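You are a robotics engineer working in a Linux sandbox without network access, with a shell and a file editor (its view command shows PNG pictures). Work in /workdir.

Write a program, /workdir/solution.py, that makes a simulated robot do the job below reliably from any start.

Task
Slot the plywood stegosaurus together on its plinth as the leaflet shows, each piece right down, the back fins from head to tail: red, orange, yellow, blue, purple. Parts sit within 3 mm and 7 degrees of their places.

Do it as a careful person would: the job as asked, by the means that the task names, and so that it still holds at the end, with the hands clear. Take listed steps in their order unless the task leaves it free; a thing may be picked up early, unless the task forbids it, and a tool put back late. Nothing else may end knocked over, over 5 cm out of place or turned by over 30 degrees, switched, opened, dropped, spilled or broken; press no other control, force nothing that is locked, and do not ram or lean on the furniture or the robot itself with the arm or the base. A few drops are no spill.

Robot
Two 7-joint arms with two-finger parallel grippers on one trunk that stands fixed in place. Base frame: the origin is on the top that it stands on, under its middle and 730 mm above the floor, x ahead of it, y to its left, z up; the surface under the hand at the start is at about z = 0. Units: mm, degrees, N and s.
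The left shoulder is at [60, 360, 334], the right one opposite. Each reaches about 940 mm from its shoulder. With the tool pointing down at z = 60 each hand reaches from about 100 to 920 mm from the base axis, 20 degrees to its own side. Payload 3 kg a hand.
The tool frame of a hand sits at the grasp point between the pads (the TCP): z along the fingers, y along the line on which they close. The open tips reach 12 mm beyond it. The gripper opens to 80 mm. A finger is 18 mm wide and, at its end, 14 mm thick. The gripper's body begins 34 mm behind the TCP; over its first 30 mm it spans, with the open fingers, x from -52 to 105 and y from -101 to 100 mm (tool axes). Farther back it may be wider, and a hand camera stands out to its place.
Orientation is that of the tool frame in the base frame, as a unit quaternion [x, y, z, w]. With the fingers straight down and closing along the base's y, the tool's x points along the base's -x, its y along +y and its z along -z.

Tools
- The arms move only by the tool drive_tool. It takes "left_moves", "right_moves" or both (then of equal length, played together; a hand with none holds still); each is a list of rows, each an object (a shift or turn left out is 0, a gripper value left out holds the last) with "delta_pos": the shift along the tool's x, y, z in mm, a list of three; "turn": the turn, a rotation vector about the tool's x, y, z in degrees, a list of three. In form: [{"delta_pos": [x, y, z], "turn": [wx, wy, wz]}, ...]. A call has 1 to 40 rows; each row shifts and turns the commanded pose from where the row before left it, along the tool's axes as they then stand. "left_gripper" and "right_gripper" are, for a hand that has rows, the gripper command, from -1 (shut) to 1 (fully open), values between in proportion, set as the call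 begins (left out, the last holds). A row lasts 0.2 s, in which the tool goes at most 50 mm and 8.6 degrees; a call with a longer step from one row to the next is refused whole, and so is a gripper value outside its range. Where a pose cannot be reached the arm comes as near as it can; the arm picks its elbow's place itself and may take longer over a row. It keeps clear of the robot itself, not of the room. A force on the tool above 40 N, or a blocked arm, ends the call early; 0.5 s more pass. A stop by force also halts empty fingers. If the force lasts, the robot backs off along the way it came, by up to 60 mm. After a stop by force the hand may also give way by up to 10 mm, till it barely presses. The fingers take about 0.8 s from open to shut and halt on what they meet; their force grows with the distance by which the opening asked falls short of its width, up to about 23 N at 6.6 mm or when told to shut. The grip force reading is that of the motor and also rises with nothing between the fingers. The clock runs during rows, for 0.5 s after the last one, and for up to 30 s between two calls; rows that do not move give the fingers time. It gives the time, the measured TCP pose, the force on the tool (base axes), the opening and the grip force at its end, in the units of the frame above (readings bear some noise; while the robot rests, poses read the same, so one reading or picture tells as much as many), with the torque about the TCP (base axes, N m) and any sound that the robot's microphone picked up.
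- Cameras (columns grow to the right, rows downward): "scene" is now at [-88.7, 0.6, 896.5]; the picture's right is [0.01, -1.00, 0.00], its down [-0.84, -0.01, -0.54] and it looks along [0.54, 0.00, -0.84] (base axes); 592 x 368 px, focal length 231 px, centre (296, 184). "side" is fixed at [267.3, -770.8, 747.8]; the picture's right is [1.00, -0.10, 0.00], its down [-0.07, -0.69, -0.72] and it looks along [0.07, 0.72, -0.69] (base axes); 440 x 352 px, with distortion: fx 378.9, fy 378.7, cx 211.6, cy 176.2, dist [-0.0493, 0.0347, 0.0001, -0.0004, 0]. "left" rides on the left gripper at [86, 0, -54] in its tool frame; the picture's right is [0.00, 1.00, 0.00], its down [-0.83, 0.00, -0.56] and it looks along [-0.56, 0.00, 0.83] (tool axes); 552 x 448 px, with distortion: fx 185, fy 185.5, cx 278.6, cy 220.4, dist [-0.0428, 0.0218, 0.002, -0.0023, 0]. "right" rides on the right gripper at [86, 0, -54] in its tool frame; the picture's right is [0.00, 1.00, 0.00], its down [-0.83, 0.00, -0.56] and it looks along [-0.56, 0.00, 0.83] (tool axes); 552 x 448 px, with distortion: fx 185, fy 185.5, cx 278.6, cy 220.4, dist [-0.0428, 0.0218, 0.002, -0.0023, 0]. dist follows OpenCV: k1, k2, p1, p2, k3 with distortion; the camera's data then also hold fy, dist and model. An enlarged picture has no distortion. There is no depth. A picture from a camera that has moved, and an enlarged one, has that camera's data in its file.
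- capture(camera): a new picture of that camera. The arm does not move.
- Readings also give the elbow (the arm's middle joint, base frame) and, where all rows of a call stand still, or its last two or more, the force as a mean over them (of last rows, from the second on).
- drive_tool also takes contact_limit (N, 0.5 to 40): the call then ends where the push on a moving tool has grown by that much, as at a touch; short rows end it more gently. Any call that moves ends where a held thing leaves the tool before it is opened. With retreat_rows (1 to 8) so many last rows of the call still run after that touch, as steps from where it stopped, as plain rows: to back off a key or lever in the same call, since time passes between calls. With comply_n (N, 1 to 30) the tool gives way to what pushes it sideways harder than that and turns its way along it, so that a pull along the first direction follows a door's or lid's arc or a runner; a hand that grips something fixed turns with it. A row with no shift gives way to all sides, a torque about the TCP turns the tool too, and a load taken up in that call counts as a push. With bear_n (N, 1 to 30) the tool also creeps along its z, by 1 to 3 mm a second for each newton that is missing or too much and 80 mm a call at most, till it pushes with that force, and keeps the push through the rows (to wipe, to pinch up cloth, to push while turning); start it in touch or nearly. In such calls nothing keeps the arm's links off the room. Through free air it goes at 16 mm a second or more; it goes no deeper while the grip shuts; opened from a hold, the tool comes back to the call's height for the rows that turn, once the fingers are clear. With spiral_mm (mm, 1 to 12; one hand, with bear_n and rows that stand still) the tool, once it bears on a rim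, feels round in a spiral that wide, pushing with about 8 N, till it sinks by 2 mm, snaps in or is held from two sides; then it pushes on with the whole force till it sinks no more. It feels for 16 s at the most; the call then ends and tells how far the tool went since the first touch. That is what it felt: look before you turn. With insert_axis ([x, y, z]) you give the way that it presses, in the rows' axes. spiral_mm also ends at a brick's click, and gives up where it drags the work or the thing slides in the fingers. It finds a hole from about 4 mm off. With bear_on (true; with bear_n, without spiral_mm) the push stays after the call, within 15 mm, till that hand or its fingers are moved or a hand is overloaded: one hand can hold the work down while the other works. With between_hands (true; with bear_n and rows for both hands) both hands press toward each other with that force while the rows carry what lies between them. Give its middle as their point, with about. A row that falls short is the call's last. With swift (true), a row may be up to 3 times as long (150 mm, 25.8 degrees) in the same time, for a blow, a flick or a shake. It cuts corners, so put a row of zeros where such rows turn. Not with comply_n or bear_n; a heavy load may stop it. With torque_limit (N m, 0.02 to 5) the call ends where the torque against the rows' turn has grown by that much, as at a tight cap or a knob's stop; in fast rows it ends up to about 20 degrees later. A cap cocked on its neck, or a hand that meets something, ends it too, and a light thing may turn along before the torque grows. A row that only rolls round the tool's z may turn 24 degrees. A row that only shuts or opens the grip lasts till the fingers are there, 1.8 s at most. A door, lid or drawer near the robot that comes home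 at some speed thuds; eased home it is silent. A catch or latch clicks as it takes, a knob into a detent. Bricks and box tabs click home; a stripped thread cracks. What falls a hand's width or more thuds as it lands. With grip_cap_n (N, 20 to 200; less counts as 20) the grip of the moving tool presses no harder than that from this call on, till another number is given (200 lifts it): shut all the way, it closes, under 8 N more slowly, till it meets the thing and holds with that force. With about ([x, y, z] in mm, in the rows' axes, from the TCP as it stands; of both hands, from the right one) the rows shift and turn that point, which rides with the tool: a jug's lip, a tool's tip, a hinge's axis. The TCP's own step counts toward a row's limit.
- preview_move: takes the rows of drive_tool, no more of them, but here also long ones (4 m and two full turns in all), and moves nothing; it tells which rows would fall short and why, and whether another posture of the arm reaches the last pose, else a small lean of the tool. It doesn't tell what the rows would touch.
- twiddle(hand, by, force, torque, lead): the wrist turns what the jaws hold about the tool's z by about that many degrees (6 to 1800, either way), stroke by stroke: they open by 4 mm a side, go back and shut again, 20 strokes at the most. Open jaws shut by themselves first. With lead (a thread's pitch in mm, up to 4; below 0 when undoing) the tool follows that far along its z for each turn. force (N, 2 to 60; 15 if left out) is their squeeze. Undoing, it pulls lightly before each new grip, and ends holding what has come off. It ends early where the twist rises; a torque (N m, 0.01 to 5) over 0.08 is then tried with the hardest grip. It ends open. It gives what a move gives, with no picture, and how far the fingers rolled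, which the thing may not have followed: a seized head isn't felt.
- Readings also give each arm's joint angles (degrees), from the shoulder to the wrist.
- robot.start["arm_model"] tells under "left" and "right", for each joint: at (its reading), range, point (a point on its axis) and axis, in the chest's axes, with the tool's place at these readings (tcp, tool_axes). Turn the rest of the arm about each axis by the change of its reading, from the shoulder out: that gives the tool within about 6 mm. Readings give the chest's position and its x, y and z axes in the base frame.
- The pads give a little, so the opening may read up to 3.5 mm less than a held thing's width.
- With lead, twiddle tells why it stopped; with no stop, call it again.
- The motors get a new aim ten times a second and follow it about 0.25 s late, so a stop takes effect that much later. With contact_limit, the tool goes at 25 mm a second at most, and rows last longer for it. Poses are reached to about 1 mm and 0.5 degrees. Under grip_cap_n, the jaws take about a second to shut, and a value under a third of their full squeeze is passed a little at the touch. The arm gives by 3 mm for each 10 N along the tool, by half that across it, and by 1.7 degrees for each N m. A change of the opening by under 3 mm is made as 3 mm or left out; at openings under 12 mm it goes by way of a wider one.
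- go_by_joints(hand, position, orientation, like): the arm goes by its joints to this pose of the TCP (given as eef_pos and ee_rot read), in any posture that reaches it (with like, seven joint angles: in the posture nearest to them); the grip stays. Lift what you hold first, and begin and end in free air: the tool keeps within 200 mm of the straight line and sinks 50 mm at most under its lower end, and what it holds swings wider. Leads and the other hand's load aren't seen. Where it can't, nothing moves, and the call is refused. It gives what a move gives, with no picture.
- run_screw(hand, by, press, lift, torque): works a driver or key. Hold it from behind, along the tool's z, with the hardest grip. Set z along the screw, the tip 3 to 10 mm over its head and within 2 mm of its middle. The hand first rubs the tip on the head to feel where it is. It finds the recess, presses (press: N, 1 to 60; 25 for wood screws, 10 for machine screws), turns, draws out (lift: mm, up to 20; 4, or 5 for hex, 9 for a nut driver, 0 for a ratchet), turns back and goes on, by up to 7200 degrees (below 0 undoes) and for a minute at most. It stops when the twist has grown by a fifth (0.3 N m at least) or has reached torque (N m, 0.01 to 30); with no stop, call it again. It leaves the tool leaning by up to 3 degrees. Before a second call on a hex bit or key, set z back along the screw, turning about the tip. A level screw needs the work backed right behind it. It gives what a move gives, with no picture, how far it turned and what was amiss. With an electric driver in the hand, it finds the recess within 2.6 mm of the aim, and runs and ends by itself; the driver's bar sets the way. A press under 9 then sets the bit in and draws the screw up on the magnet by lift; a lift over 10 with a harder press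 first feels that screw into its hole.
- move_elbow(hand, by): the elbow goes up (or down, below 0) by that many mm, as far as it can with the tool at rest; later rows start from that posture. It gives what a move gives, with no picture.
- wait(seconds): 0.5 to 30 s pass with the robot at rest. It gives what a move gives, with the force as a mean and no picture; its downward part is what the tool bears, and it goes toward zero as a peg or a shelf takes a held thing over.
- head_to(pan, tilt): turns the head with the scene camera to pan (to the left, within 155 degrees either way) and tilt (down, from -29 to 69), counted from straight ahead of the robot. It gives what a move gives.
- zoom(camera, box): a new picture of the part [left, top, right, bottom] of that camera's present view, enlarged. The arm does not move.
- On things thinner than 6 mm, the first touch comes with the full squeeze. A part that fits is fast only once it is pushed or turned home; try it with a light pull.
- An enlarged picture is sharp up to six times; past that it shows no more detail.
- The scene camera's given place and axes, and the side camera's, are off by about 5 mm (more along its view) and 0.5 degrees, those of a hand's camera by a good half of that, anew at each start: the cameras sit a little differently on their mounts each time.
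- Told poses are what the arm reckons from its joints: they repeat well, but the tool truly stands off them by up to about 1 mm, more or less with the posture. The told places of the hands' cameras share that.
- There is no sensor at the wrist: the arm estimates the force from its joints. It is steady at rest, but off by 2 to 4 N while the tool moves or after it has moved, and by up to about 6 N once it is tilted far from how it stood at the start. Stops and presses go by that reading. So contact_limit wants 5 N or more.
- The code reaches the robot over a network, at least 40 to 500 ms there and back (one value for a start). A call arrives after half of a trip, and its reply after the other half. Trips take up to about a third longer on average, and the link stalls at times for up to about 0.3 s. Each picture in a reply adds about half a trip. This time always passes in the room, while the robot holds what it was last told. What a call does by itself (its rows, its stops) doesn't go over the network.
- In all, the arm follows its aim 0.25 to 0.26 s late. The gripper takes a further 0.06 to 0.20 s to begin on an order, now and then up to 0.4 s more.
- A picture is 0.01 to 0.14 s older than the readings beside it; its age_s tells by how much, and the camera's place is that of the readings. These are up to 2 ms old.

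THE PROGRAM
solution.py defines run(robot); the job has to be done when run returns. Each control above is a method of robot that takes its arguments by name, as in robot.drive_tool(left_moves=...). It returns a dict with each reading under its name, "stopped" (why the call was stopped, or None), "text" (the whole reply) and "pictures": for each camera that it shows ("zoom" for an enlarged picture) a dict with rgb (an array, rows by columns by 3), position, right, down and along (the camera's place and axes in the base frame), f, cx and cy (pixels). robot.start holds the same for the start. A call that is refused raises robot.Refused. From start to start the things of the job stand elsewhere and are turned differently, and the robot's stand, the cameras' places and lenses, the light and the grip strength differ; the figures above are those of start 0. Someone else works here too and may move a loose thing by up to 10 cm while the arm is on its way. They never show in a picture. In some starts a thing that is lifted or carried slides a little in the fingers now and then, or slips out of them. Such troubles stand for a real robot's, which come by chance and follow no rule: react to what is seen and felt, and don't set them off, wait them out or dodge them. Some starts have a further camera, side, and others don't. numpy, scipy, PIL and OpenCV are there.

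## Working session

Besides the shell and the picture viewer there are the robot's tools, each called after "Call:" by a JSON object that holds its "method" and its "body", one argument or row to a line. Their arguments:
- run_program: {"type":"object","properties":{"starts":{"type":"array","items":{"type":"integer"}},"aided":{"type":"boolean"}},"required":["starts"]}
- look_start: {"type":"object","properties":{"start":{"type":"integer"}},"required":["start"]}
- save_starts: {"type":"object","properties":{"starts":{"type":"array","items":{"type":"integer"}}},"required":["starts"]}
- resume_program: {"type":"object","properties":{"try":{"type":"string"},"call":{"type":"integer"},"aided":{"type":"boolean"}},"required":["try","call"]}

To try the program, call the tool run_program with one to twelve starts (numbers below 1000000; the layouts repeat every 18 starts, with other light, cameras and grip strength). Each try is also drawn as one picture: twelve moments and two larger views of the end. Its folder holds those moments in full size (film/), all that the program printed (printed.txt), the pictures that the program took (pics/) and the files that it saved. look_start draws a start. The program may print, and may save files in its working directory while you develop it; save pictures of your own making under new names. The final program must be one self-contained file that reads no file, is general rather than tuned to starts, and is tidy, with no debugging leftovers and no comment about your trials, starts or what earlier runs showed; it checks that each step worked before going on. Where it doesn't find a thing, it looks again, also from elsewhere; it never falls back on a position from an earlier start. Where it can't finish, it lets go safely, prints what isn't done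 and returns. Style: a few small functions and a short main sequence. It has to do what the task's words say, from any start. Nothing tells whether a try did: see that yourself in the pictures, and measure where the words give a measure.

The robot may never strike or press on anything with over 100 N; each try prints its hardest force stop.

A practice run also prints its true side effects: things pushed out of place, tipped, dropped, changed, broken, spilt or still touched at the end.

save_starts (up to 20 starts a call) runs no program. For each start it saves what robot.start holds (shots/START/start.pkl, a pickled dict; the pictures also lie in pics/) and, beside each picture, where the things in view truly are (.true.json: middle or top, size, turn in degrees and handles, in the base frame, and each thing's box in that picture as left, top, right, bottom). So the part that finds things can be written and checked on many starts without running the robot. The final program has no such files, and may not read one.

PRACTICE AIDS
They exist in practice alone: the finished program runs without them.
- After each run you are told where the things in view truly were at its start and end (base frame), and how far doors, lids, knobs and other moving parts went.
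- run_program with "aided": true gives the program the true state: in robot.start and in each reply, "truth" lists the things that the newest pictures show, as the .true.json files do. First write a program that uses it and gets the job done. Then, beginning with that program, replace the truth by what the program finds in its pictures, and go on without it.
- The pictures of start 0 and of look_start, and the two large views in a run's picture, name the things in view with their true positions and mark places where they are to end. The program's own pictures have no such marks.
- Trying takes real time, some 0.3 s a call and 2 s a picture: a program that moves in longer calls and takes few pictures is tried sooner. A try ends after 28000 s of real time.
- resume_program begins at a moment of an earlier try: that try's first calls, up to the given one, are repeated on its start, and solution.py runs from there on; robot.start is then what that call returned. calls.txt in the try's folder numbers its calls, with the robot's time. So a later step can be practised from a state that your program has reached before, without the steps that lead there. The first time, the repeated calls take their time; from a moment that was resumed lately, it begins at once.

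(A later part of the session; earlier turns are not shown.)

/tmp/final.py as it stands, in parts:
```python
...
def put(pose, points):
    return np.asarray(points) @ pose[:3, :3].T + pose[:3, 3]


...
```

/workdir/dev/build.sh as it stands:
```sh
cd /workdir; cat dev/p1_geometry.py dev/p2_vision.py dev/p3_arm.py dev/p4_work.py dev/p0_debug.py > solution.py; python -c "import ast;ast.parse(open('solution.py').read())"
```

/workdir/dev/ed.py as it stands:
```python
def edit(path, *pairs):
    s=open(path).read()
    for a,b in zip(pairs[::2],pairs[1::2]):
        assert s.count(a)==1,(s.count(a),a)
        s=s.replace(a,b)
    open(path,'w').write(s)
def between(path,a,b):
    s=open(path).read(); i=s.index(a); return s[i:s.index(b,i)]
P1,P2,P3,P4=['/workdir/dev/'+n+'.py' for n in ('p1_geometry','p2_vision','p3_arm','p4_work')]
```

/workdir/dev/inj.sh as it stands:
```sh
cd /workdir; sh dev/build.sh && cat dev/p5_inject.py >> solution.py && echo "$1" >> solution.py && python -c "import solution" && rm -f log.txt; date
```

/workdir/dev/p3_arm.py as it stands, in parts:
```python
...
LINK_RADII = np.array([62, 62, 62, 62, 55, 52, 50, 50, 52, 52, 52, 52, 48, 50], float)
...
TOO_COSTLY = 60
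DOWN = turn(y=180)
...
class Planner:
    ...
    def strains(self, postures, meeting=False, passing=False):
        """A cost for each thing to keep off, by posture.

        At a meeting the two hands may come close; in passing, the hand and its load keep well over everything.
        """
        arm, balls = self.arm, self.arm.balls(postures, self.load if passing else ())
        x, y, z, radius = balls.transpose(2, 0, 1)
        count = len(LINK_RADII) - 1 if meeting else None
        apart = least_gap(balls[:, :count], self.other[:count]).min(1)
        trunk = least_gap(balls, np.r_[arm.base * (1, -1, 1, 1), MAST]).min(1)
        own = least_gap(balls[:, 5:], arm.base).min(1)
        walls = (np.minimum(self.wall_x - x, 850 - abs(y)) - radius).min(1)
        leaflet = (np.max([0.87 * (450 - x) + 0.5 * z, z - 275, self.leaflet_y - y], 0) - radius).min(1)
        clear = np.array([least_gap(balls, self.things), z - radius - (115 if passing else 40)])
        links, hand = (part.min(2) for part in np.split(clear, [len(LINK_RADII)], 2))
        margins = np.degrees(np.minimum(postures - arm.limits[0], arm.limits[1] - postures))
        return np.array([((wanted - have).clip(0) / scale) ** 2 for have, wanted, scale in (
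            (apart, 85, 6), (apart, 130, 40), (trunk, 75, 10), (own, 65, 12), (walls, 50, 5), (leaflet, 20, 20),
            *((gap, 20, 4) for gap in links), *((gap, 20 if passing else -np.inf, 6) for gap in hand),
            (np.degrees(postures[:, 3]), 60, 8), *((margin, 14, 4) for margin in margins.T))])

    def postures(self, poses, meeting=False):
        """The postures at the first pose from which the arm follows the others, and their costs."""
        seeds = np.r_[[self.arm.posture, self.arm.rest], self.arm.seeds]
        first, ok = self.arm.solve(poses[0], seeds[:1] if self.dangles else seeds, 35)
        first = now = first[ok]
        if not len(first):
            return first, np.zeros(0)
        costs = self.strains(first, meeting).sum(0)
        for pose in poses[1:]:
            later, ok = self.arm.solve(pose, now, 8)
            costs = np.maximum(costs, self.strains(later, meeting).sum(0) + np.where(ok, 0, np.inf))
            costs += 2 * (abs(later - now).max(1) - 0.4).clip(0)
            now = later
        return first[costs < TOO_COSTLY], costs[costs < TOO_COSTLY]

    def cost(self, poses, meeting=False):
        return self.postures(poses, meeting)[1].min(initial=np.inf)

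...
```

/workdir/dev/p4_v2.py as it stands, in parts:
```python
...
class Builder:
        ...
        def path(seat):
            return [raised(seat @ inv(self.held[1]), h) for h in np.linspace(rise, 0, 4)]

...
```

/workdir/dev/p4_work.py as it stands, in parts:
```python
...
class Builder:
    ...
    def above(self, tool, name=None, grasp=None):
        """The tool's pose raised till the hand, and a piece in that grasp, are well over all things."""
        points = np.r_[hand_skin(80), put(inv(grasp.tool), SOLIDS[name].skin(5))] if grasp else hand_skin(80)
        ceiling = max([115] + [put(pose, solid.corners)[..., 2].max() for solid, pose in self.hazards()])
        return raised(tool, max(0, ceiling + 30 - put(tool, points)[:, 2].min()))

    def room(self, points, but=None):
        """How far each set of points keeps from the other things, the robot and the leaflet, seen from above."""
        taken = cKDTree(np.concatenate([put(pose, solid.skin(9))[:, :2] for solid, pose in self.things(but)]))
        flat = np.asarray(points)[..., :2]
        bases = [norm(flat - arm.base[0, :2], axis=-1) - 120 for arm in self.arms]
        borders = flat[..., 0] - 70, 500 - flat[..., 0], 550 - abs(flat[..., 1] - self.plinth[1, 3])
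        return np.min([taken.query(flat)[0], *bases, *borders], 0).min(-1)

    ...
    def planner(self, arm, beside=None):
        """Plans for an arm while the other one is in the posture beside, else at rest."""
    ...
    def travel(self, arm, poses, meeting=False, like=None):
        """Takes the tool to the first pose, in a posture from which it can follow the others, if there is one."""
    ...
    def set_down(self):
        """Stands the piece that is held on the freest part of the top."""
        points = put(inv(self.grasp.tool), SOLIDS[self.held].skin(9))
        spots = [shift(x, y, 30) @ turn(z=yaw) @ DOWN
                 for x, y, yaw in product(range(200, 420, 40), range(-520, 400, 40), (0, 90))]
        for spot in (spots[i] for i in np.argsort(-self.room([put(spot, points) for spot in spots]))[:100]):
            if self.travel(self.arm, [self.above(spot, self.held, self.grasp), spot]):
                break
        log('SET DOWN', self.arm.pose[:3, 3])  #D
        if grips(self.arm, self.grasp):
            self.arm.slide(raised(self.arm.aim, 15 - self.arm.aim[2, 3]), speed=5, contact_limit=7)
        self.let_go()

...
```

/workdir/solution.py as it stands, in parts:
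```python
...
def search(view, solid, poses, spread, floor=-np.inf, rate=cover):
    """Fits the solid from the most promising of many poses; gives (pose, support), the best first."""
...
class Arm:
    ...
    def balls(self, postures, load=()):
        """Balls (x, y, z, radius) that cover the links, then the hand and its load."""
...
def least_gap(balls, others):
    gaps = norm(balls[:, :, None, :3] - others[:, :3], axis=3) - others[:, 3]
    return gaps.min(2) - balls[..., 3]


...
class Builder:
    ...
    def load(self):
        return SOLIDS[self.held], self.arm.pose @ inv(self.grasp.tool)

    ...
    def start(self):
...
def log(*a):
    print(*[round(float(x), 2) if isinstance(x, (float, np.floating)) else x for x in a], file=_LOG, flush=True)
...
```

Call:
{"method": "run_program", "body": {
  "starts": [200,201,202,203]
}}

```text
start 200: the program ran to its end; ended at 473 s after 362 calls; force stops 2, the hardest at 40 N; side effects: none; picture: runs/053_start200/film.png
truly, at the start (base frame, mm): leg piece middle [194.0, 189.0, 62.0], turned 19.0 degrees; leg piece middle [212.0, 136.0, 62.0], turned 19.0 degrees; stegosaurus body middle [411.0, 2.0, 57.0], turned -91.0 degrees; red back fin middle [273.0, -312.0, 38.0], turned -13.0 degrees; orange back fin middle [243.0, -440.0, 42.0], turned -13.0 degrees; yellow back fin middle [263.0, -355.0, 46.0], turned -13.0 degrees; blue back fin middle [284.0, -269.0, 44.0], turned -13.0 degrees; purple back fin middle [253.0, -397.0, 40.0], turned -13.0 degrees; stegosaurus leaflet middle [591.0, 256.0, 133.0], turned -93.0 degrees; body rack middle [411.0, 5.0, 12.0], turned -1.0 degrees; fin rack middle [263.0, -355.0, 12.0], turned -103.0 degrees; slate plinth middle [290.0,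 -50.0, 15.0], turned -90.0 degrees
truly, at the end (base frame, mm): leg piece middle [194.0, 189.0, 62.0], turned 19.0 degrees; leg piece middle [212.0, 136.0, 62.0], turned 19.0 degrees; stegosaurus body middle [411.0, 2.0, 57.0], turned -91.0 degrees; red back fin middle [273.0, -312.0, 38.0], turned -13.0 degrees; orange back fin middle [243.0, -440.0, 42.0], turned -13.0 degrees; yellow back fin middle [263.0, -355.0, 46.0], turned -13.0 degrees; blue back fin middle [361.0, 305.0, 5.0], turned -172.0 degrees; purple back fin middle [369.0, 320.0, 37.0], turned 5.0 degrees; letter p type block middle [340.0, -830.0, 12.0], turned -90.0 degrees; letter o type block middle [240.0, -830.0, 12.0], turned -90.0 degrees; fin rack middle [263.0, -355.0, 12.0], turned -103.0 degrees; star type block middle [140.0, -830.0, 12.0], turned -90.0 degrees; letter d type block middle [340.0, -905.0, 12.0], turned -90.0 degrees; star type block middle [240.0, -905.0, 12.0], turned -90.0 degrees
GOT blue 90
GOT purple 85

start 201: the program crashed; ended at 322 s after 255 calls; force stops 0; side effects: stego purple is still touched; picture: runs/053_start201/film.png
truly, at the start (base frame, mm): leg piece middle [131.0, 203.0, 62.0], turned 12.0 degrees; leg piece middle [144.0, 148.0, 62.0], turned 12.0 degrees; stegosaurus body middle [385.0, -74.0, 57.0], turned -89.0 degrees; red back fin middle [293.0, -371.0, 38.0], turned 6.0 degrees; orange back fin middle [306.0, -503.0, 42.0], turned 6.0 degrees; yellow back fin middle [297.0, -415.0, 46.0], turned 6.0 degrees; blue back fin middle [288.0, -328.0, 44.0], turned 6.0 degrees; purple back fin middle [302.0, -459.0, 40.0], turned 6.0 degrees; fin rack middle [297.0, -415.0, 12.0], turned -84.0 degrees;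 body rack middle [385.0, -71.0, 12.0], turned 1.0 degrees; stegosaurus leaflet middle [552.0, 217.0, 133.0], turned -92.0 degrees
truly, at the end (base frame, mm): leg piece middle [131.0, 203.0, 62.0], turned 12.0 degrees; leg piece middle [144.0, 148.0, 62.0], turned 12.0 degrees; stegosaurus body middle [385.0, -74.0, 57.0], turned -89.0 degrees; red back fin middle [293.0, -371.0, 38.0], turned 6.0 degrees; orange back fin middle [306.0, -503.0, 42.0], turned 6.0 degrees; yellow back fin middle [297.0, -415.0, 46.0], turned 6.0 degrees; blue back fin middle [288.0, -328.0, 44.0], turned 6.0 degrees; purple back fin middle [292.0, 697.0, 242.0], turned -16.0 degrees; fin rack middle [297.0, -415.0, 12.0], turned -84.0 degrees; letter p type block middle [290.0, -880.0, 12.0], turned -90.0 degrees; letter o type block middle [190.0, -880.0, 12.0], turned -90.0 degrees
GOT purple 99
Traceback (most recent call last):
  File "solution.py", line 1744, in run
    b.set_down()
    ~~~~~~~~~~^^
  File "solution.py", line 1610, in set_down
    if self.travel(self.arm, [self.above(spot, self.held, self.grasp), spot]):
       ~~~~~~~~~~~^^^^^^^^^^^^^^^^^^^^^^^^^^^^^^^^^^^^^^^^^^^^^^^^^^^^^^^^^^^
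  File "solution.py", line 1041, in travel
    if planner.go(goal) and arm.reaches(poses):
       ~~~~~~~~~~^^^^^^
  File "solution.py", line 804, in go
    if not self.arm.swing(step):
           ~~~~~~~~~~~~~~^^^^^^
  File "solution.py", line 712, in swing
    raise Trouble(f'the {self.hand} arm was stopped on its way ({self.stopped})')
<run_path>.Trouble: the left arm was stopped on its way (stopped in row 3 (left hand): the arm was blocked (arm near the robot's body); the commanded pose is now the measured one)

start 202: the program ran to its end; ended at 674 s after 474 calls; force stops 0; side effects: none; picture: runs/053_start202/film.png
truly, at the start (base frame, mm): leg piece middle [248.0, 336.0, 62.0], turned 11.0 degrees; leg piece middle [259.0, 282.0, 62.0], turned 11.0 degrees; stegosaurus body middle [417.0, 173.0, 57.0], turned -84.0 degrees; red back fin middle [337.0, -166.0, 38.0], turned 13.0 degrees; orange back fin middle [367.0, -294.0, 42.0], turned 13.0 degrees; yellow back fin middle [347.0, -209.0, 46.0], turned 13.0 degrees; blue back fin middle [327.0, -123.0, 44.0], turned 13.0 degrees; purple back fin middle [357.0, -252.0, 40.0], turned 13.0 degrees; body rack middle [417.0, 175.0, 12.0], turned 6.0 degrees; stegosaurus leaflet middle [591.0, 472.0, 133.0], turned -91.0 degrees; slate plinth middle [290.0, 100.0, 15.0], turned -90.0 degrees; leg rack middle [254.0, 309.0, 12.0], turned -79.0 degrees; fin rack middle [347.0, -209.0, 12.0], turned -77.0 degrees
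truly, at the end (base frame, mm): leg piece middle [248.0, 336.0, 62.0], turned 11.0 degrees; leg piece middle [259.0, 282.0, 62.0], turned 11.0 degrees; stegosaurus body middle [417.0, 173.0, 57.0], turned -84.0 degrees; red back fin middle [338.0, -168.0, 38.0], turned 13.0 degrees; orange back fin middle [368.0, -296.0, 42.0], turned 13.0 degrees; yellow back fin middle [361.0, -401.0, 33.0], turned 180.0 degrees; blue back fin middle [328.0, -125.0, 44.0], turned 13.0 degrees; purple back fin middle [200.0, -112.0, 28.0], turned 94.0 degrees; letter p type block middle [340.0, -680.0, 12.0], turned -90.0 degrees; letter o type block middle [240.0, -680.0, 12.0], turned -90.0 degrees; letter d type block middle [340.0, -755.0, 12.0], turned -90.0 degrees; star type block middle [240.0, -755.0, 12.0], turned -90.0 degrees; star type block middle [140.0, -680.0, 12.0], turned -90.0 degrees; letter n type block middle [340.0, -830.0, 12.0], turned -90.0 degrees; stegosaurus leaflet middle [591.0, 472.0, 133.0], turned -91.0 degrees; letter u type block middle [240.0, -830.0, 12.0], turned -90.0 degrees
GOT yellow 97
GOT purple 128

start 203: the program crashed; ended at 614 s after 505 calls; force stops 0; side effects: none; picture: runs/053_start203/film.png
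truly, at the start (base frame, mm): leg piece middle [374.0, 354.0, 62.0], turned -13.0 degrees; leg piece middle [361.0, 300.0, 62.0], turned -13.0 degrees; stegosaurus body middle [439.0, 36.0, 57.0], turned -90.0 degrees; red back fin middle [349.0, -234.0, 38.0], turned 33.0 degrees; orange back fin middle [421.0, -345.0, 42.0], turned 33.0 degrees; yellow back fin middle [373.0, -271.0, 46.0], turned 33.0 degrees; blue back fin middle [325.0, -197.0, 44.0], turned 33.0 degrees; purple back fin middle [397.0, -308.0, 40.0], turned 33.0 degrees; stegosaurus leaflet middle [585.0, 399.0, 133.0], turned -85.0 degrees; body rack middle [439.0, 39.0, 12.0], turned 0.0 degrees; fin rack middle [373.0, -271.0, 12.0], turned -57.0 degrees; leg rack middle [368.0, 327.0, 12.0], turned -103.0 degrees; slate plinth middle [290.0, 50.0, 15.0], turned -90.0 degrees
truly, at the end (base frame, mm): leg piece middle [374.0, 354.0, 62.0], turned -13.0 degrees; leg piece middle [361.0, 300.0, 62.0], turned -13.0 degrees; stegosaurus body middle [439.0, 36.0, 57.0], turned -90.0 degrees; red back fin middle [349.0, -234.0, 38.0], turned 33.0 degrees; orange back fin middle [421.0, -345.0, 42.0], turned 33.0 degrees; yellow back fin middle [87.0, -476.0, 43.0], turned -20.0 degrees; blue back fin middle [325.0, -197.0, 44.0], turned 33.0 degrees; purple back fin middle [200.0, -151.0, 28.0], turned 90.0 degrees; letter p type block middle [340.0, -730.0, 12.0], turned -90.0 degrees; letter o type block middle [240.0, -730.0, 12.0], turned -90.0 degrees; fin rack middle [373.0, -271.0, 12.0], turned -57.0 degrees; star type block middle [140.0, -730.0, 12.0], turned -90.0 degrees; letter d type block middle [340.0, -805.0, 12.0], turned -90.0 degrees; star type block middle [240.0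, -805.0, 12.0], turned -90.0 degrees; stegosaurus leaflet middle [585.0, 399.0, 133.0], turned -85.0 degrees; letter t type block middle [140.0, -805.0, 12.0], turned -90.0 degrees
Setback purple - it is not where it was seen
GOT purple 231
GOT yellow 76
Traceback (most recent call last):
  File "solution.py", line 1744, in run
    b.set_down()
    ~~~~~~~~~~^^
  File "solution.py", line 1610, in set_down
    if self.travel(self.arm, [self.above(spot, self.held, self.grasp), spot]):
       ~~~~~~~~~~~^^^^^^^^^^^^^^^^^^^^^^^^^^^^^^^^^^^^^^^^^^^^^^^^^^^^^^^^^^^
  File "solution.py", line 1041, in travel
    if planner.go(goal) and arm.reaches(poses):
       ~~~~~~~~~~^^^^^^
  File "solution.py", line 804, in go
    if not self.arm.swing(step):
           ~~~~~~~~~~~~~~^^^^^^
  File "solution.py", line 712, in swing
    raise Trouble(f'the {self.hand} arm was stopped on its way ({self.stopped})')
<run_path>.Trouble: the right arm was stopped on its way (stopped in row 3 (right hand): the held thing left the tool; the commanded pose is now the measured one)
```

```bash
cd /workdir; python dev/strip.py; for k in 200 201 202 203; do echo == $k; grep -E "INJECT|TUMBLE|SHOVE|shoved|STOP|TROUBLE|chose|gripped|SET DOWN|option|REFUSED|route|STRAY" runs/053_start$k/log.txt | cut -c1-230 | sed 's/(the readings are from after the stop); the commanded pose is now the measured one//'; done; tail -22 runs/053_start201/log.txt | cut -c1-250
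```

```text
unused var band _floor
1651 lines
== 200
option blue 4 [(0.0, 'l', 9), (1.0, 'r', 9), (22.9, 'r', 9), (44.2, 'l', 9)]
  chose left [ 283.8  -269.46   12.21   -0.43   -0.31  -13.5 ] [ 20.   0.  44. 180. -30. 180.] 9 [ 0.  0. 45.]
  gripped 8.9 9 [-1.6  1.7  2.9] [ 0.48 -0.32 -0.16  0.06 -0.12  0.01]
    REFUSED left [151.95 458.97 189.05] [ 14.24 -85.64 -78.41 168.16 -45.58 112.91  55.94]
    REFUSED left [151.95 458.97 189.05] [  7.19 -65.42 -68.4  170.5  -37.42  98.85  41.88]
    REFUSED left [151.95 458.97 189.05] [-106.84  -79.59   76.    168.86   43.6   108.6   -51.92]
INJECT blue [151.2 459.6 184.5]
  TUMBLE [ 72.11 517.65   6.01 -90.02   0.09 -48.09] [ 95.9  539.01   6.  ] 0.98
options blue 17 [(39.3, 'l', 65), (58.4, 'l', 28), (59.7, 'l', 28), (61.2, 'l', 71), (61.2, 'l', 71), (63.1, 'l', 28)]
  chose left [ 72.11 517.65   6.01  90.02  -0.09 131.91] [ 19.52  12.26  31.97 -83.33  -9.42 144.45] 65 [-27.57  20.46  49.21]
    STOP left stopped in row 8 (left hand): the force on the tool passed its limit at 40 N  [ 83.5 553.2  15.3] 75.6 [-4.   2.6  1.1] 224.2 None
  gripped 65.3 65 [-3.9  2.7  1.1] [-0.48 -0.1   2.55  0.17 -0.06  0.16]
    REFUSED left [360.   320.   187.11] [ 73.68 -86.04 -76.19 164.94 -75.65  89.72  59.07]
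SET DOWN [359.3 319.9 187. ]
    STOP left stopped in row 35 (left hand): the held thing left the tool; the commanded pose is now the measured one [359.9 320.5  21.5] 0.0 [-0.4  1.9  0.8] 249.7 None
    STOP left stopped in row 1 (left hand): the force on the tool passed its limit at 40 N  [359.4 320.5  21.5] 50.8 [-1.5  0.5 -0.5] 251.0 None
option purple 3 [(1.2, 'r', 9), (2.6, 'r', 9), (14.2, 'r', 9)]
  chose right [ 253.02 -398.58   11.63   -0.09   -0.25  -13.57] [ 20.     0.    43.26 180.   -30.   180.  ] 9 [ 0.  0. 45.]
  gripped 8.9 9 [0.6 0.5 1. ] [-0.07 -0.61  0.46  0.01 -0.03 -0.01]
    REFUSED right [ 177.89 -470.78  293.11] [ 24.85 -84.72 -60.43 157.77 -27.89 118.34 -84.1 ]
    REFUSED right [ 152.   -476.22  295.02] [  16.84  -87.03  -60.59  158.66  -26.46  120.7  -118.17]
INJECT purple [ 150.7 -475.    61.9]
    REFUSED right [ 165.78 -553.77  243.49] [ 13.7  -71.53 -55.28 164.4  -52.18 109.35 -28.99]
  TUMBLE [ 130.96 -449.7    18.72   -0.39  -71.71  128.41] [ 147.14 -470.4    27.41] 1.0
option purple 4 [(2.0, 'r', 9), (6.5, 'r', 9), (14.7, 'r', 9), (15.0, 'r', 9)]
    REFUSED right [ 152.35 -477.14  294.02] [  17.05  -86.    -61.81  158.07  -25.99  120.65 -118.25]
  chose right [ 130.96 -449.7    18.72   -0.39  -71.71  128.41] [ 20.     0.    43.26 180.   -30.   180.  ] 9 [ 0.  0. 45.]
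  gripped 8.9 9 [0.1 1.  1.4] [-0.41 -0.99  1.43 -0.17 -0.04 -0.1 ]
SET DOWN [359.6 320.4 299.2]
== 201
option purple 6 [(1.0, 'r', 9), (2.5, 'r', 9), (5.1, 'r', 9), (15.6, 'r', 9)]
  chose right [ 301.95 -460.92   11.71   -0.09   -0.11    6.17] [ 20.     0.    43.26 180.   -30.   180.  ] 9 [ 0.  0. 45.]
  gripped 9.0 9 [ 1.5  1.4 -0.3] [ 0.29 -0.01 -0.77  0.28  0.3  -0.18]
    REFUSED right [197.84 337.58 188.24] [46.93 47.57 31.9  80.45 18.1  65.2  71.56]
INJECT purple [200.6 337.3 184.5]
  TUMBLE [ 307.73  421.72    6.05  -90.73    0.12 -117.68] [332.23 408.87   5.7 ] 0.97
option purple 53 [(35.5, 'l', 56), (35.5, 'l', 56), (36.5, 'r', 56), (36.5, 'r', 56)]
  chose left [307.73 421.72   6.05  90.73  -0.12  62.32] [ 17.28  11.31  27.67  86.97   8.26 -20.22] 56 [ 7.22 18.98 56.46]
  gripped 55.4 56 [ 1.3 -1.4  2.4] [ 0.04  0.29  1.74 -0.09 -0.05 -0.05]
    STRAYED [ 22.08   0.26 -21.95   0.04  -0.22  -0.04   0.3 ]
    REFUSED left [320.   280.   174.05] [-105.13   81.58  104.28  171.06  -74.61   83.87   66.16]
    REFUSED left [320.   280.   174.05] [-113.95   59.41  114.2   172.8   -62.21   62.56   58.65]
    REFUSED left [320.   280.   174.05] [ 74.16 -79.13 -74.99 171.2  -73.54  81.53  65.57]
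    REFUSED left [319.61 280.53 176.03] [ 64.89 -58.68 -64.46 173.06 -61.08  61.8   23.96]
    REFUSED left [319.61 280.78 176.97] [ 66.09 -61.16 -65.82 172.82 -62.65  64.19  -8.78]
    REFUSED left [319.6  280.98 177.5 ] [ 67.28 -63.64 -67.17 172.57 -64.23  66.59 -41.52]
    REFUSED left [319.62 281.1  177.61] [ 68.48 -66.12 -68.53 172.33 -65.8   68.99 -74.25]
    REFUSED left [319.67 281.11 177.3 ] [  69.67  -68.6   -69.89  172.09  -67.38   71.38 -106.99]
    REFUSED left [319.76 280.97 176.6 ] [  70.86  -71.09  -71.25  171.85  -68.95   73.78 -139.73]
    REFUSED left [319.88 280.61 175.51] [  72.06  -73.57  -72.61  171.6   -70.53   76.18 -172.47]
    STRAYED [ -7.46  15.97   8.61   1.6    9.83 -15.38  -5.83]
    REFUSED left [320.   280.   174.05] [  73.25  -76.05  -73.96  171.36  -72.1    78.57 -205.21]
    REFUSED left [320.   280.   174.05] [-104.01   85.64  103.13  170.82  -76.36   87.76 -202.95]
    REFUSED left [309.01 682.68 230.38] [-145.51    0.23  121.25  163.71 -108.9    87.63  -76.25]
    REFUSED left [297.2  685.04 275.1 ] [-113.48  -13.78   92.55  164.65 -104.94   89.32  -94.06]
    STOP left stopped in row 3 (left hand): the arm was blocked (arm near the robot's body); the commanded pose is now the measured one [306.2 682.6 243.5] 55.1 [-0.1 -1.7  2.6] 321.8 None
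== 202
option yellow 4 [(0.0, 'l', 9), (1.0, 'r', 9), (2.7, 'l', 9), (3.0, 'r', 9)]
  chose left [ 347.78 -208.95   12.31   -0.26   -0.46   13.26] [ 20.   0.  44. 180. -30. 180.] 9 [ 0.  0. 45.]
  gripped 8.8 9 [-0.2 -0.9  0.9] [ 0.74 -0.92 -0.19  0.06 -0.02  0.07]
INJECT yellow [ 190.5 -321.   174.4]
  TUMBLE [ 169.1  -329.41   48.37 -179.73   72.18 -165.71] [ 200.37 -321.61   38.01] 0.82
option yellow 26 [(7.3, 'r', 9), (11.2, 'r', 9), (11.2, 'r', 9), (12.6, 'r', 9)]
    REFUSED right [ 215.68 -317.76  197.99] [ 78.58 -54.59 -72.53 162.31 -30.17  97.92  39.11]
  chose right [ 169.1  -329.41   48.37  179.73  -72.18   14.29] [ 20.   0.  44. 180.  60.   0.] 9 [ 0.  0. 45.]
  gripped 9.0 9 [ 0.3  3.3 -1.2] [-0.09 -0.43  0.49 -0.17  0.11  0.03]
    REFUSED right [ 200.   -120.    200.42] [-64.59  73.93 112.73 169.66 -64.91  78.13  15.67]
    REFUSED right [ 200.   -120.    200.42] [-55.58  97.85 106.3  168.   -75.63 101.04  22.69]
    REFUSED right [ 200.   -120.    200.42] [124.41 -97.85 -73.7  168.02 -75.62 101.03  22.7 ]
    REFUSED right [ 303.64 -243.88  200.31] [ 81.95 -80.54 -68.7  170.54 -67.43  84.07  28.06]
    REFUSED right [ 320.   -400.    200.42] [ 47.6  -84.68 -69.21 171.47 -68.67  87.74  39.62]
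    REFUSED right [ 350.89 -398.46  492.95] [-25.99 -32.71  58.39 165.89 -88.91 118.47  35.24]
    STRAYED [ 15.69   9.31 -15.49  -0.09  -4.29  11.03  -0.24]
    REFUSED right [ 339.96 -552.68  235.23] [-132.96   62.9   118.39  164.29  -85.57   98.76   57.55]
    REFUSED right [ 320.   -400.    200.42] [-130.13   90.44  109.03  171.04  -71.25   93.35   41.38]
    REFUSED right [ 360.   -400.    200.42] [-121.08   86.82  106.45  164.33  -73.3    91.31   43.9 ]
SET DOWN [ 360.4 -400.5  200.2]
option purple 3 [(0.0, 'r', 9), (1.0, 'l', 9), (14.3, 'l', 9)]
  chose right [ 359.08 -250.26   12.07    0.37   -1.61   15.47] [ 20.     0.    43.26 180.   -30.   180.  ] 9 [ 0.  0. 45.]
  gripped 9.0 9 [-0.1  1.7  0. ] [ 0.35 -1.83  0.98  0.18  0.02  0.28]
    REFUSED right [ 283.06 -395.62  262.22] [-105.75   15.46   96.77  140.4    -5.2   110.98  -42.61]
    STRAYED [ 19.45 -24.76 -19.77   0.2    8.5   -0.48 -19.89]
    REFUSED right [ 230.29 -312.06  251.43] [-79.47  20.3   92.61 146.71  -5.52 112.91 -83.47]
    STRAYED [ 15.87 -28.1  -13.51   0.29   8.42  -0.71 -23.43]
INJECT purple [ 154.1 -246.3   62. ]
  TUMBLE [ 135.19 -271.94   20.29    0.2    71.93   52.49] [ 151.28 -251.13   28.87] 1.0
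option purple 4 [(2.7, 'l', 9), (3.0, 'r', 9), (14.6, 'r', 9), (27.5, 'l', 9)]
    STRAYED [ 69.53  14.58  21.27  -4.45 -71.53  39.03  18.69]
option purple 9 [(3.0, 'r', 9), (5.3, 'r', 9), (8.7, 'l', 9), (12.9, 'l', 9)]
    REFUSED right [ 156.57 -244.33  303.45] [ 118.14  -80.91  -58.9   157.23  -23.85  119.84 -123.43]
  chose right [ 135.19 -271.94   20.29   -0.2   -71.93 -127.51] [ 20.     0.    43.26 180.   -30.   180.  ] 9 [ 0.  0. 45.]
  gripped 9.0 9 [ 0.1  2.5 -2.1] [ 0.59  0.12 -1.08 -0.13 -0.07  0.16]
SET DOWN [ 200.2 -119.8  310.7]
== 203
option purple 4 [(0.0, 'l', 9), (1.0, 'r', 9), (1.3, 'r', 9), (1.5, 'l', 9)]
  chose left [ 396.84 -307.73   11.9    -0.04   -0.16   33.15] [ 20.     0.    43.26 180.   -30.   180.  ] 9 [ 0.  0. 45.]
  gripped 9.0 9 [ 2.   2.1 -0.8] [-0.27  0.45 -0.98 -0.02 -0.02  0.1 ]
INJECT purple [130.3 492.1  62.6]
    REFUSED left [210.2  630.66 226.42] [  -1.04  -85.76  -68.    168.53  -75.12   83.47 -131.23]
    REFUSED left [130.2  652.1  226.42] [ -15.24  -88.93  -67.04  169.62  -76.28   88.76 -114.93]
option purple 4 [(1.5, 'l', 9), (2.0, 'l', 9), (4.3, 'l', 9), (7.4, 'l', 9)]
  chose left [137.89 504.62  12.04   0.8    0.26  60.45] [ 20.     0.    43.26 180.   -45.   180.  ] 9 [ 0.  0. 45.]
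TROUBLE purple it is not where it was seen [148.3 521.8 188.2] 80.1
    REFUSED left [137.89 664.62 226.42] [ -12.43  -85.5   -67.73  167.35  -76.45   86.28 -113.85]
  TUMBLE [ 269.53 -223.4   198.03  166.48  -39.9  -140.83] [ 252.06 -229.28  177.39] 0.0
  TUMBLE [647.17 191.62 166.43  -0.72 -45.25 -28.13] [630.01 201.19 185.91] 0.0
    REFUSED left [203.   630.56 226.42] [  -2.7   -86.98  -67.98  169.09  -75.17   84.31 -132.52]
    REFUSED left [123.   652.   226.42] [ -21.01  -81.    -64.52  170.45  -72.29   80.33 -118.54]
    REFUSED left [261.56 572.   226.42] [   4.86  -80.43  -64.9   171.8   -68.63   75.14 -151.74]
  TUMBLE [ 115.94  462.54   17.93    0.56  -71.82 -118.24] [128.14 485.83  26.56] 1.0
option purple 4 [(1.7, 'l', 9), (4.2, 'l', 9), (13.1, 'l', 9), (25.0, 'l', 9)]
  chose left [ 115.94  462.54   17.93    0.56  -71.82 -118.24] [ 20.     0.    43.26 180.   -30.   180.  ] 9 [ 0.  0. 45.]
  gripped 9.0 9 [2.  0.4 0. ] [ 1.36 -0.7  -0.09  0.07  0.12 -0.14]
SET DOWN [ 199.7 -159.8  202.6]
option yellow 4 [(0.0, 'l', 9), (1.0, 'r', 9), (4.8, 'r', 9), (16.8, 'l', 9)]
  chose left [ 372.9  -271.16   12.33   -0.04    0.07   32.77] [ 20.   0.  44. 180. -30. 180.] 9 [ 0.  0. 45.]
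  gripped 8.8 9 [ 1.8  0.7 -0.2] [-0.9  -0.96  1.17  0.26  0.06  0.23]
INJECT yellow [ 206.2 -343.8   62.3]
  TUMBLE [ 170.1  -348.2    17.59   -0.11   62.46    6.22] [ 199.93 -344.89   33.24] 0.99
option yellow 10 [(4.5, 'r', 9), (4.9, 'r', 9), (9.4, 'l', 9), (11.6, 'l', 9)]
  chose right [ 170.1  -348.2    17.59    0.11  -62.46 -173.78] [ 20.   0.  44. 180. -15. 180.] 9 [ 0.  0. 45.]
  gripped 9.0 9 [3.  0.3 1.5] [-0.3   0.7  -0.34  0.01 -0.13 -0.02]
    REFUSED right [ 320.   -400.    197.82] [ 47.47 -84.31 -69.72 171.62 -69.14  87.27  39.59]
    REFUSED right [ 320.   -400.    197.82] [-130.76   88.91  108.85  171.28  -71.19   91.73   40.99]
    REFUSED right [ 320.   -440.    197.82] [-137.45   87.27  108.4   169.8   -71.41   90.52   32.87]
    REFUSED right [ 320.   -440.    197.82] [-148.74   63.71  118.73  171.89  -58.11   67.81   23.58]
    REFUSED right [ 320.   -440.    197.82] [ 41.81 -85.24 -71.04 169.94 -70.52  88.56  32.29]
    STOP right stopped in row 3 (right hand): the held thing left the tool; the commanded pose is now the measured one [ 318.6 -527.   304.4] 0.0 [ 4.1 -0.6  2.7] 614.1 None
    PREVIEW left hand would fall short: row 2, 3, 4, 5, 6, 7 (row 2: the arm would meet the robot's body; short by 24.0 mm and 0.0 degrees; another posture of the arm reaches the last pose)
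travel left [320.   280.   174.05] cost 11.46 [ 74. -79. -75. 171. -74.  82.  66.]
    REFUSED left [320.   280.   174.05] [ 74.16 -79.13 -74.99 171.2  -73.54  81.53  65.57]
    PREVIEW left hand would fall short: row 2, 3, 4, 5, 6, 7 (row 2: the arm would meet the robot's body; short by 23.0 mm and 0.0 degrees; another posture of the arm reaches the last pose)
travel left [320.   280.   174.05] cost 14.57 [  73.  -76.  -74.  171.  -72.   79. -205.]
    REFUSED left [319.61 280.53 176.03] [ 64.89 -58.68 -64.46 173.06 -61.08  61.8   23.96]
    REFUSED left [319.61 280.78 176.97] [ 66.09 -61.16 -65.82 172.82 -62.65  64.19  -8.78]
    REFUSED left [319.6  280.98 177.5 ] [ 67.28 -63.64 -67.17 172.57 -64.23  66.59 -41.52]
    REFUSED left [319.62 281.1  177.61] [ 68.48 -66.12 -68.53 172.33 -65.8   68.99 -74.25]
    REFUSED left [319.67 281.11 177.3 ] [  69.67  -68.6   -69.89  172.09  -67.38   71.38 -106.99]
    REFUSED left [319.76 280.97 176.6 ] [  70.86  -71.09  -71.25  171.85  -68.95   73.78 -139.73]
    REFUSED left [319.88 280.61 175.51] [  72.06  -73.57  -72.61  171.6   -70.53   76.18 -172.47]
    STRAYED [ -7.46  15.97   8.61   1.6    9.83 -15.38  -5.83]
    REFUSED left [320.   280.   174.05] [  73.25  -76.05  -73.96  171.36  -72.1    78.57 -205.21]
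    PREVIEW left hand would fall short: row 5 (row 5: the arm would meet the robot's body; short by 0.0 mm and 4.0 degrees; another posture of the arm reaches the last pose)
travel left [320.   280.   174.05] cost 14.57 [-104.   86.  103.  171.  -76.   88. -203.]
    REFUSED left [320.   280.   174.05] [-104.01   85.64  103.13  170.82  -76.36   87.76 -202.95]
    PREVIEW left hand would fall short: row 9, 10, 11 (row 9: the arm would meet the robot's body; short by 4.0 mm and 1.0 degrees; another posture of the arm reaches the last pose)
travel left [320.   280.   174.05] cost 21.87 [  79.  -98.  -80.  170.  -81.   99. -201.]
    REFUSED left [309.01 682.68 230.38] [-145.51    0.23  121.25  163.71 -108.9    87.63  -76.25]
    REFUSED left [297.2  685.04 275.1 ] [-113.48  -13.78   92.55  164.65 -104.94   89.32  -94.06]
    STOP left stopped in row 3 (left hand): the arm was blocked (arm near the robot's body); the commanded pose is now the measured one [306.2 682.6 243.5] 55.1 [-0.1 -1.7  2.6] 321.8 None
```

```bash
cd /workdir; cat > /tmp/t.py <<'EOF'
import sys,time,pickle,glob,re; sys.path.insert(0,'/workdir')
from solution import *
np.set_printoptions(precision=0,suppress=True,linewidth=200)
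class R: start=pickle.load(open('shots/90/start.pkl','rb'))
b=Builder(R()); A=dict(zip(('left','right'),b.arms))
ref,acc=[],[]
for f in sorted(glob.glob('runs/0[3-5]*/log.txt')):
    L=open(f).read().split('\n')
    for i,l in enumerate(L):
        m=re.match(r'\s+REFUSED (\w+) \[(.*?)\] \[(.*?)\]',l)
        if m: ref.append((m[1],np.array(m[3].split(),float)))
        m=re.match(r'travel (\w+) \[(.*?)\] cost \S+ \[(.*?)\]',l)
        if m and not re.search('REFUSED|PREVIEW|route|STRAY',L[i+1]): acc.append((m[1],np.array(m[3].split(),float)))
print(len(ref),len(acc))
def feats(h,q):
    a=A[h]; B=a.balls(np.radians(q)[None]); 
    own=least_gap(B[:,5:],a.base)[0]
    sh=least_gap(B[:,5:],np.array([(*a.points[0],70.)]))[0]
    up=least_gap(B[:,8:],B[0,:2])[0]
    return own.min(),own.argmin()+5,least_gap(B[:,5:],a.base[:1])[0].min(),sh.min(),up.min(),q[3],q[5],q[1]
FR=np.array([feats(*r) for r in ref]); FA=np.array([feats(*r) for r in acc])
pickle.dump((ref,acc,FR,FA),open('/tmp/f.pkl','wb'))
for j,n in enumerate('own arg foot shoulder upper q4 q6 q2'.split()):
    print(n,'ref',np.percentile(FR[:,j],[0,10,25,50,75,90,100]),'acc',np.percentile(FA[:,j],[0,.2,1,5,50,95,99,99.8,100]))
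o=np.argsort(FR[:,0]); print(FR[o][::max(1,len(o)//50)])
print(FA[np.argsort(FA[:,0])][:25])
EOF
python /tmp/t.py
```

```text
159 2117
own ref [  5.  36.  45.  66. 280. 346. 384.] acc [ 25.  39.  62.  92. 203. 350. 374. 384. 388.]
arg ref [ 5.  5.  5.  6. 14. 18. 20.] acc [ 5.  5.  5.  5.  5. 20. 20. 20. 21.]
foot ref [ 90. 140. 179. 231. 447. 522. 674.] acc [121. 139. 181. 225. 378. 523. 536. 542. 559.]
shoulder ref [ 22.  53.  60.  77. 290. 356. 397.] acc [ 37.  61.  74. 103. 214. 360. 385. 394. 397.]
upper ref [120. 160. 166. 182. 333. 367. 387.] acc [116. 145. 159. 197. 271. 380. 391. 393. 393.]
q4 ref [ 32.  88. 116. 161. 168. 171. 173.] acc [ 26.  40.  66.  85. 141. 161. 165. 170. 173.]
q6 ref [-21.  48.  63.  88. 110. 117. 139.] acc [-16.   1.  18.  40.  64. 102. 113. 128. 178.]
q2 ref [-98. -81. -44.  29.  50.  82.  98.] acc [-89. -87. -82. -51.  -2.  61.  76.  83.  91.]
[[  5.  20. 110.  22. 150. 168. 113. -86.]
 [ 10.  18.  90.  58. 162. 172. 101.  47.]
 [ 25.  18.  99.  61. 168. 171.  94.  98.]
 [ 27.  14. 143.  57. 180. 168. 112.  51.]
 [ 33.  14. 202.  40. 170. 160. 123. -45.]
 [ 35.  14. 144.  53. 180. 163. 108.  38.]
 [ 38.  14. 136.  55. 175. 163. 109.  32.]
 [ 39.   7. 169.  50. 161. 173.  67. -64.]
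 [ 40.  18. 140.  71. 149. 164. 113.  45.]
 [ 41.   7. 203.  52. 162. 172.  74. -71.]
 [ 42.  14. 174.  56. 178. 165. 110.  50.]
 [ 43.   6. 181.  54. 163. 171.  88. -85.]
 [ 44.   7. 170.  54. 163. 171.  84.  82.]
 [ 45.   6. 181.  55. 163. 171.  93.  90.]
 [ 46.  20. 266.  55. 146. 156. 138. -80.]
 [ 47.  20. 135.  57. 180. 162.  98. -55.]
 [ 50.   7. 246.  60. 166. 170.  89. -89.]
 [ 52.   6. 201.  63. 169. 170.  78.  74.]
 [ 54.  14. 190.  62. 177. 162. 113.  45.]
 [ 57.  20. 141.  71. 170. 158. 112.  -9.]
 [ 57.  14. 153.  74. 176. 164. 115.  31.]
 [ 58.  19. 203.  70. 166. 158. 121. -86.]
 [ 58.   6. 201.  68. 171. 168. 101.  98.]
 [ 59.   7. 186.  69. 172. 168. 102. -88.]
 [ 60.   7. 257.  71. 173. 167.  86. -86.]
 [ 62.   7. 160.  72. 128. 169. -21.  28.]
 [ 65.   7. 240.  75. 176. 167.  47. -72.]
 [ 67.   6. 215.  78. 178. 166.  91.  86.]
 [ 72.   7. 198.  82. 180. 165.  90. -86.]
 [ 77.   7. 225.  87. 154. 164. -16. -37.]
 [ 88.  19. 184. 112. 178. 147. 113.  20.]
 [167.  18. 348. 178. 246. 145. 111. -72.]
 [253.   6. 430. 263. 307. 125.  63.  47.]
 [256.   6. 395. 265. 308. 123.  97.  88.]
 [264.   5. 445. 276. 330. 123.  46.  15.]
 [267.   5. 445. 278. 330. 123.  48.  17.]
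 [268.   5. 447. 280. 333. 122.  49.  16.]
 [272.   5. 447. 283. 328. 121.  54.  29.]
 [276.   6. 425. 285. 323. 118.  87.  76.]
 [279.   5. 447. 289. 326. 118.  67.  49.]
 [281.   6. 410. 290. 327. 116. 101.  90.]
 [309.   5. 522. 320. 364. 106.  58.  17.]
 [310.   5. 522. 321. 362. 105.  59.  20.]
 [310.   5. 523. 321. 362. 105.  60.  20.]
 [312.   5. 522. 323. 359. 105.  63.  28.]
 [313.   5. 492. 324. 365. 104.  50.  29.]
 [318.   5. 506. 328. 355. 102.  76.  52.]
 [344.   5. 542. 355. 381.  88.  71.  29.]
 [353.   5. 527. 364. 382.  83.  64.  40.]
 [365.   5. 492. 375. 372.  75. 117.  59.]
 [379.   5. 521. 388. 380.  62. 123.  64.]
 [383.   5. 523. 392. 366.  57. 117.  61.]
 [383.   5. 512. 393. 353.  56. 126.  70.]]
[[ 25.  14. 284.  37. 158. 165. 104. -76.]
 [ 29.  18. 139.  64. 159. 166. 111. -42.]
 [ 30.  18. 140.  64. 159. 166. 111. -43.]
 [ 34.  12. 157.  45. 116. 167.  -8. -35.]
 [ 38.   6. 247.  50. 160. 173.  83. -88.]
 [ 43.   6. 242.  54. 163. 171.  87. -88.]
 [ 48.  19. 121.  75. 192. 164. 112. -79.]
 [ 50.   6. 258.  61. 167. 170.  87. -86.]
 [ 50.   7. 257.  61. 168. 170.  84. -86.]
 [ 54.  18. 158.  80. 177. 164. 101. -33.]
 [ 54.   7. 263.  65. 170. 169.  86. -87.]
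 [ 55.   6. 263.  66. 170. 169.  85. -88.]
 [ 56.  20. 205.  64. 151. 158. 119. -86.]
 [ 58.  20. 208.  66. 153. 158. 117. -83.]
 [ 58.  19. 124.  80. 191. 164. 115. -87.]
 [ 58.  21. 126.  78. 190. 165. 113. -85.]
 [ 59.  18. 163.  84. 194. 165.  92. -25.]
 [ 60.  18. 163.  85. 191. 165.  93. -27.]
 [ 60.  20. 196.  69. 179. 157. 107. -66.]
 [ 61.   6. 217.  74. 177. 171.  54. -47.]
 [ 61.  20. 216.  70. 154. 157. 118. -83.]
 [ 62.  20. 216.  71. 154. 157. 118. -83.]
 [ 62.   6. 283.  75. 159. 168.  10. -37.]
 [ 62.   6. 283.  75. 159. 168.  10. -37.]
 [ 63.  20. 143.  76. 193. 160.  96. -54.]]
```

```bash
cd /workdir; cat > /tmp/e.py <<'EOF'
exec(open('dev/ed.py').read())
edit(P3, "        own = least_gap(balls[:, 5:], arm.base).min(1)\n",
"        forearm, palm = (part.min(1) for part in np.split(least_gap(balls, arm.base), [5, len(LINK_RADII)], 1)[1:])\n",
between(P3,"            (apart, 85, 6), (apart, 130, 40)","    def postures("),
'''            (apart, 85, 6), (apart, 130, 40), (trunk, 75, 10), (forearm, 85, 12), (palm, 65, 12), (walls, 50, 5),
            (leaflet, 20, 20), (np.degrees(postures[:, 3]), 60, 8), *((margin, 14, 4) for margin in margins.T),
            *((gap, 20, 4) for gap in links), *((gap, 20 if passing else -np.inf, 6) for gap in hand))])

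''')
edit(P4, between(P4,"        for spot in (spots[i] for i in np.argsort(-self.room","        log('SET DOWN'"),
'''        freest = (spots[i] for i in np.argsort(-self.room([put(spot, points) for spot in spots]))[:100])
        ways = [[self.above(spot, self.held, self.grasp), spot] for spot in freest]
        for limit, way in product((2, TOO_COSTLY), ways):
            if self.planner(self.arm).cost(way) < limit and self.travel(self.arm, way):
                break
''')
EOF
python /tmp/e.py; python dev/strip.py; python /tmp/t.py | head -3; sed -i 's/shoved.add(name); log(.INJECT shove., name); return \[\]/shoved.add(name); log("INJECT shove", name); return iter(())/' dev/p5_inject.py; sh dev/inj.sh "MODES=['seat','way','top']; CHANCE={'*':.45,'body':0,'front legs':0,'hind legs':0}; SHOVE=.8; DEFER=0; MOVE=0; MOVEP=0; ONLY_BODY=0"
```

```text
unused var band _floor
1653 lines
159 2117
own ref [  5.  36.  45.  66. 280. 346. 384.] acc [ 25.  39.  62.  92. 203. 350. 374. 384. 388.]
arg ref [ 5.  5.  5.  6. 14. 18. 20.] acc [ 5.  5.  5.  5.  5. 20. 20. 20. 21.]
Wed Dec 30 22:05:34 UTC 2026
```

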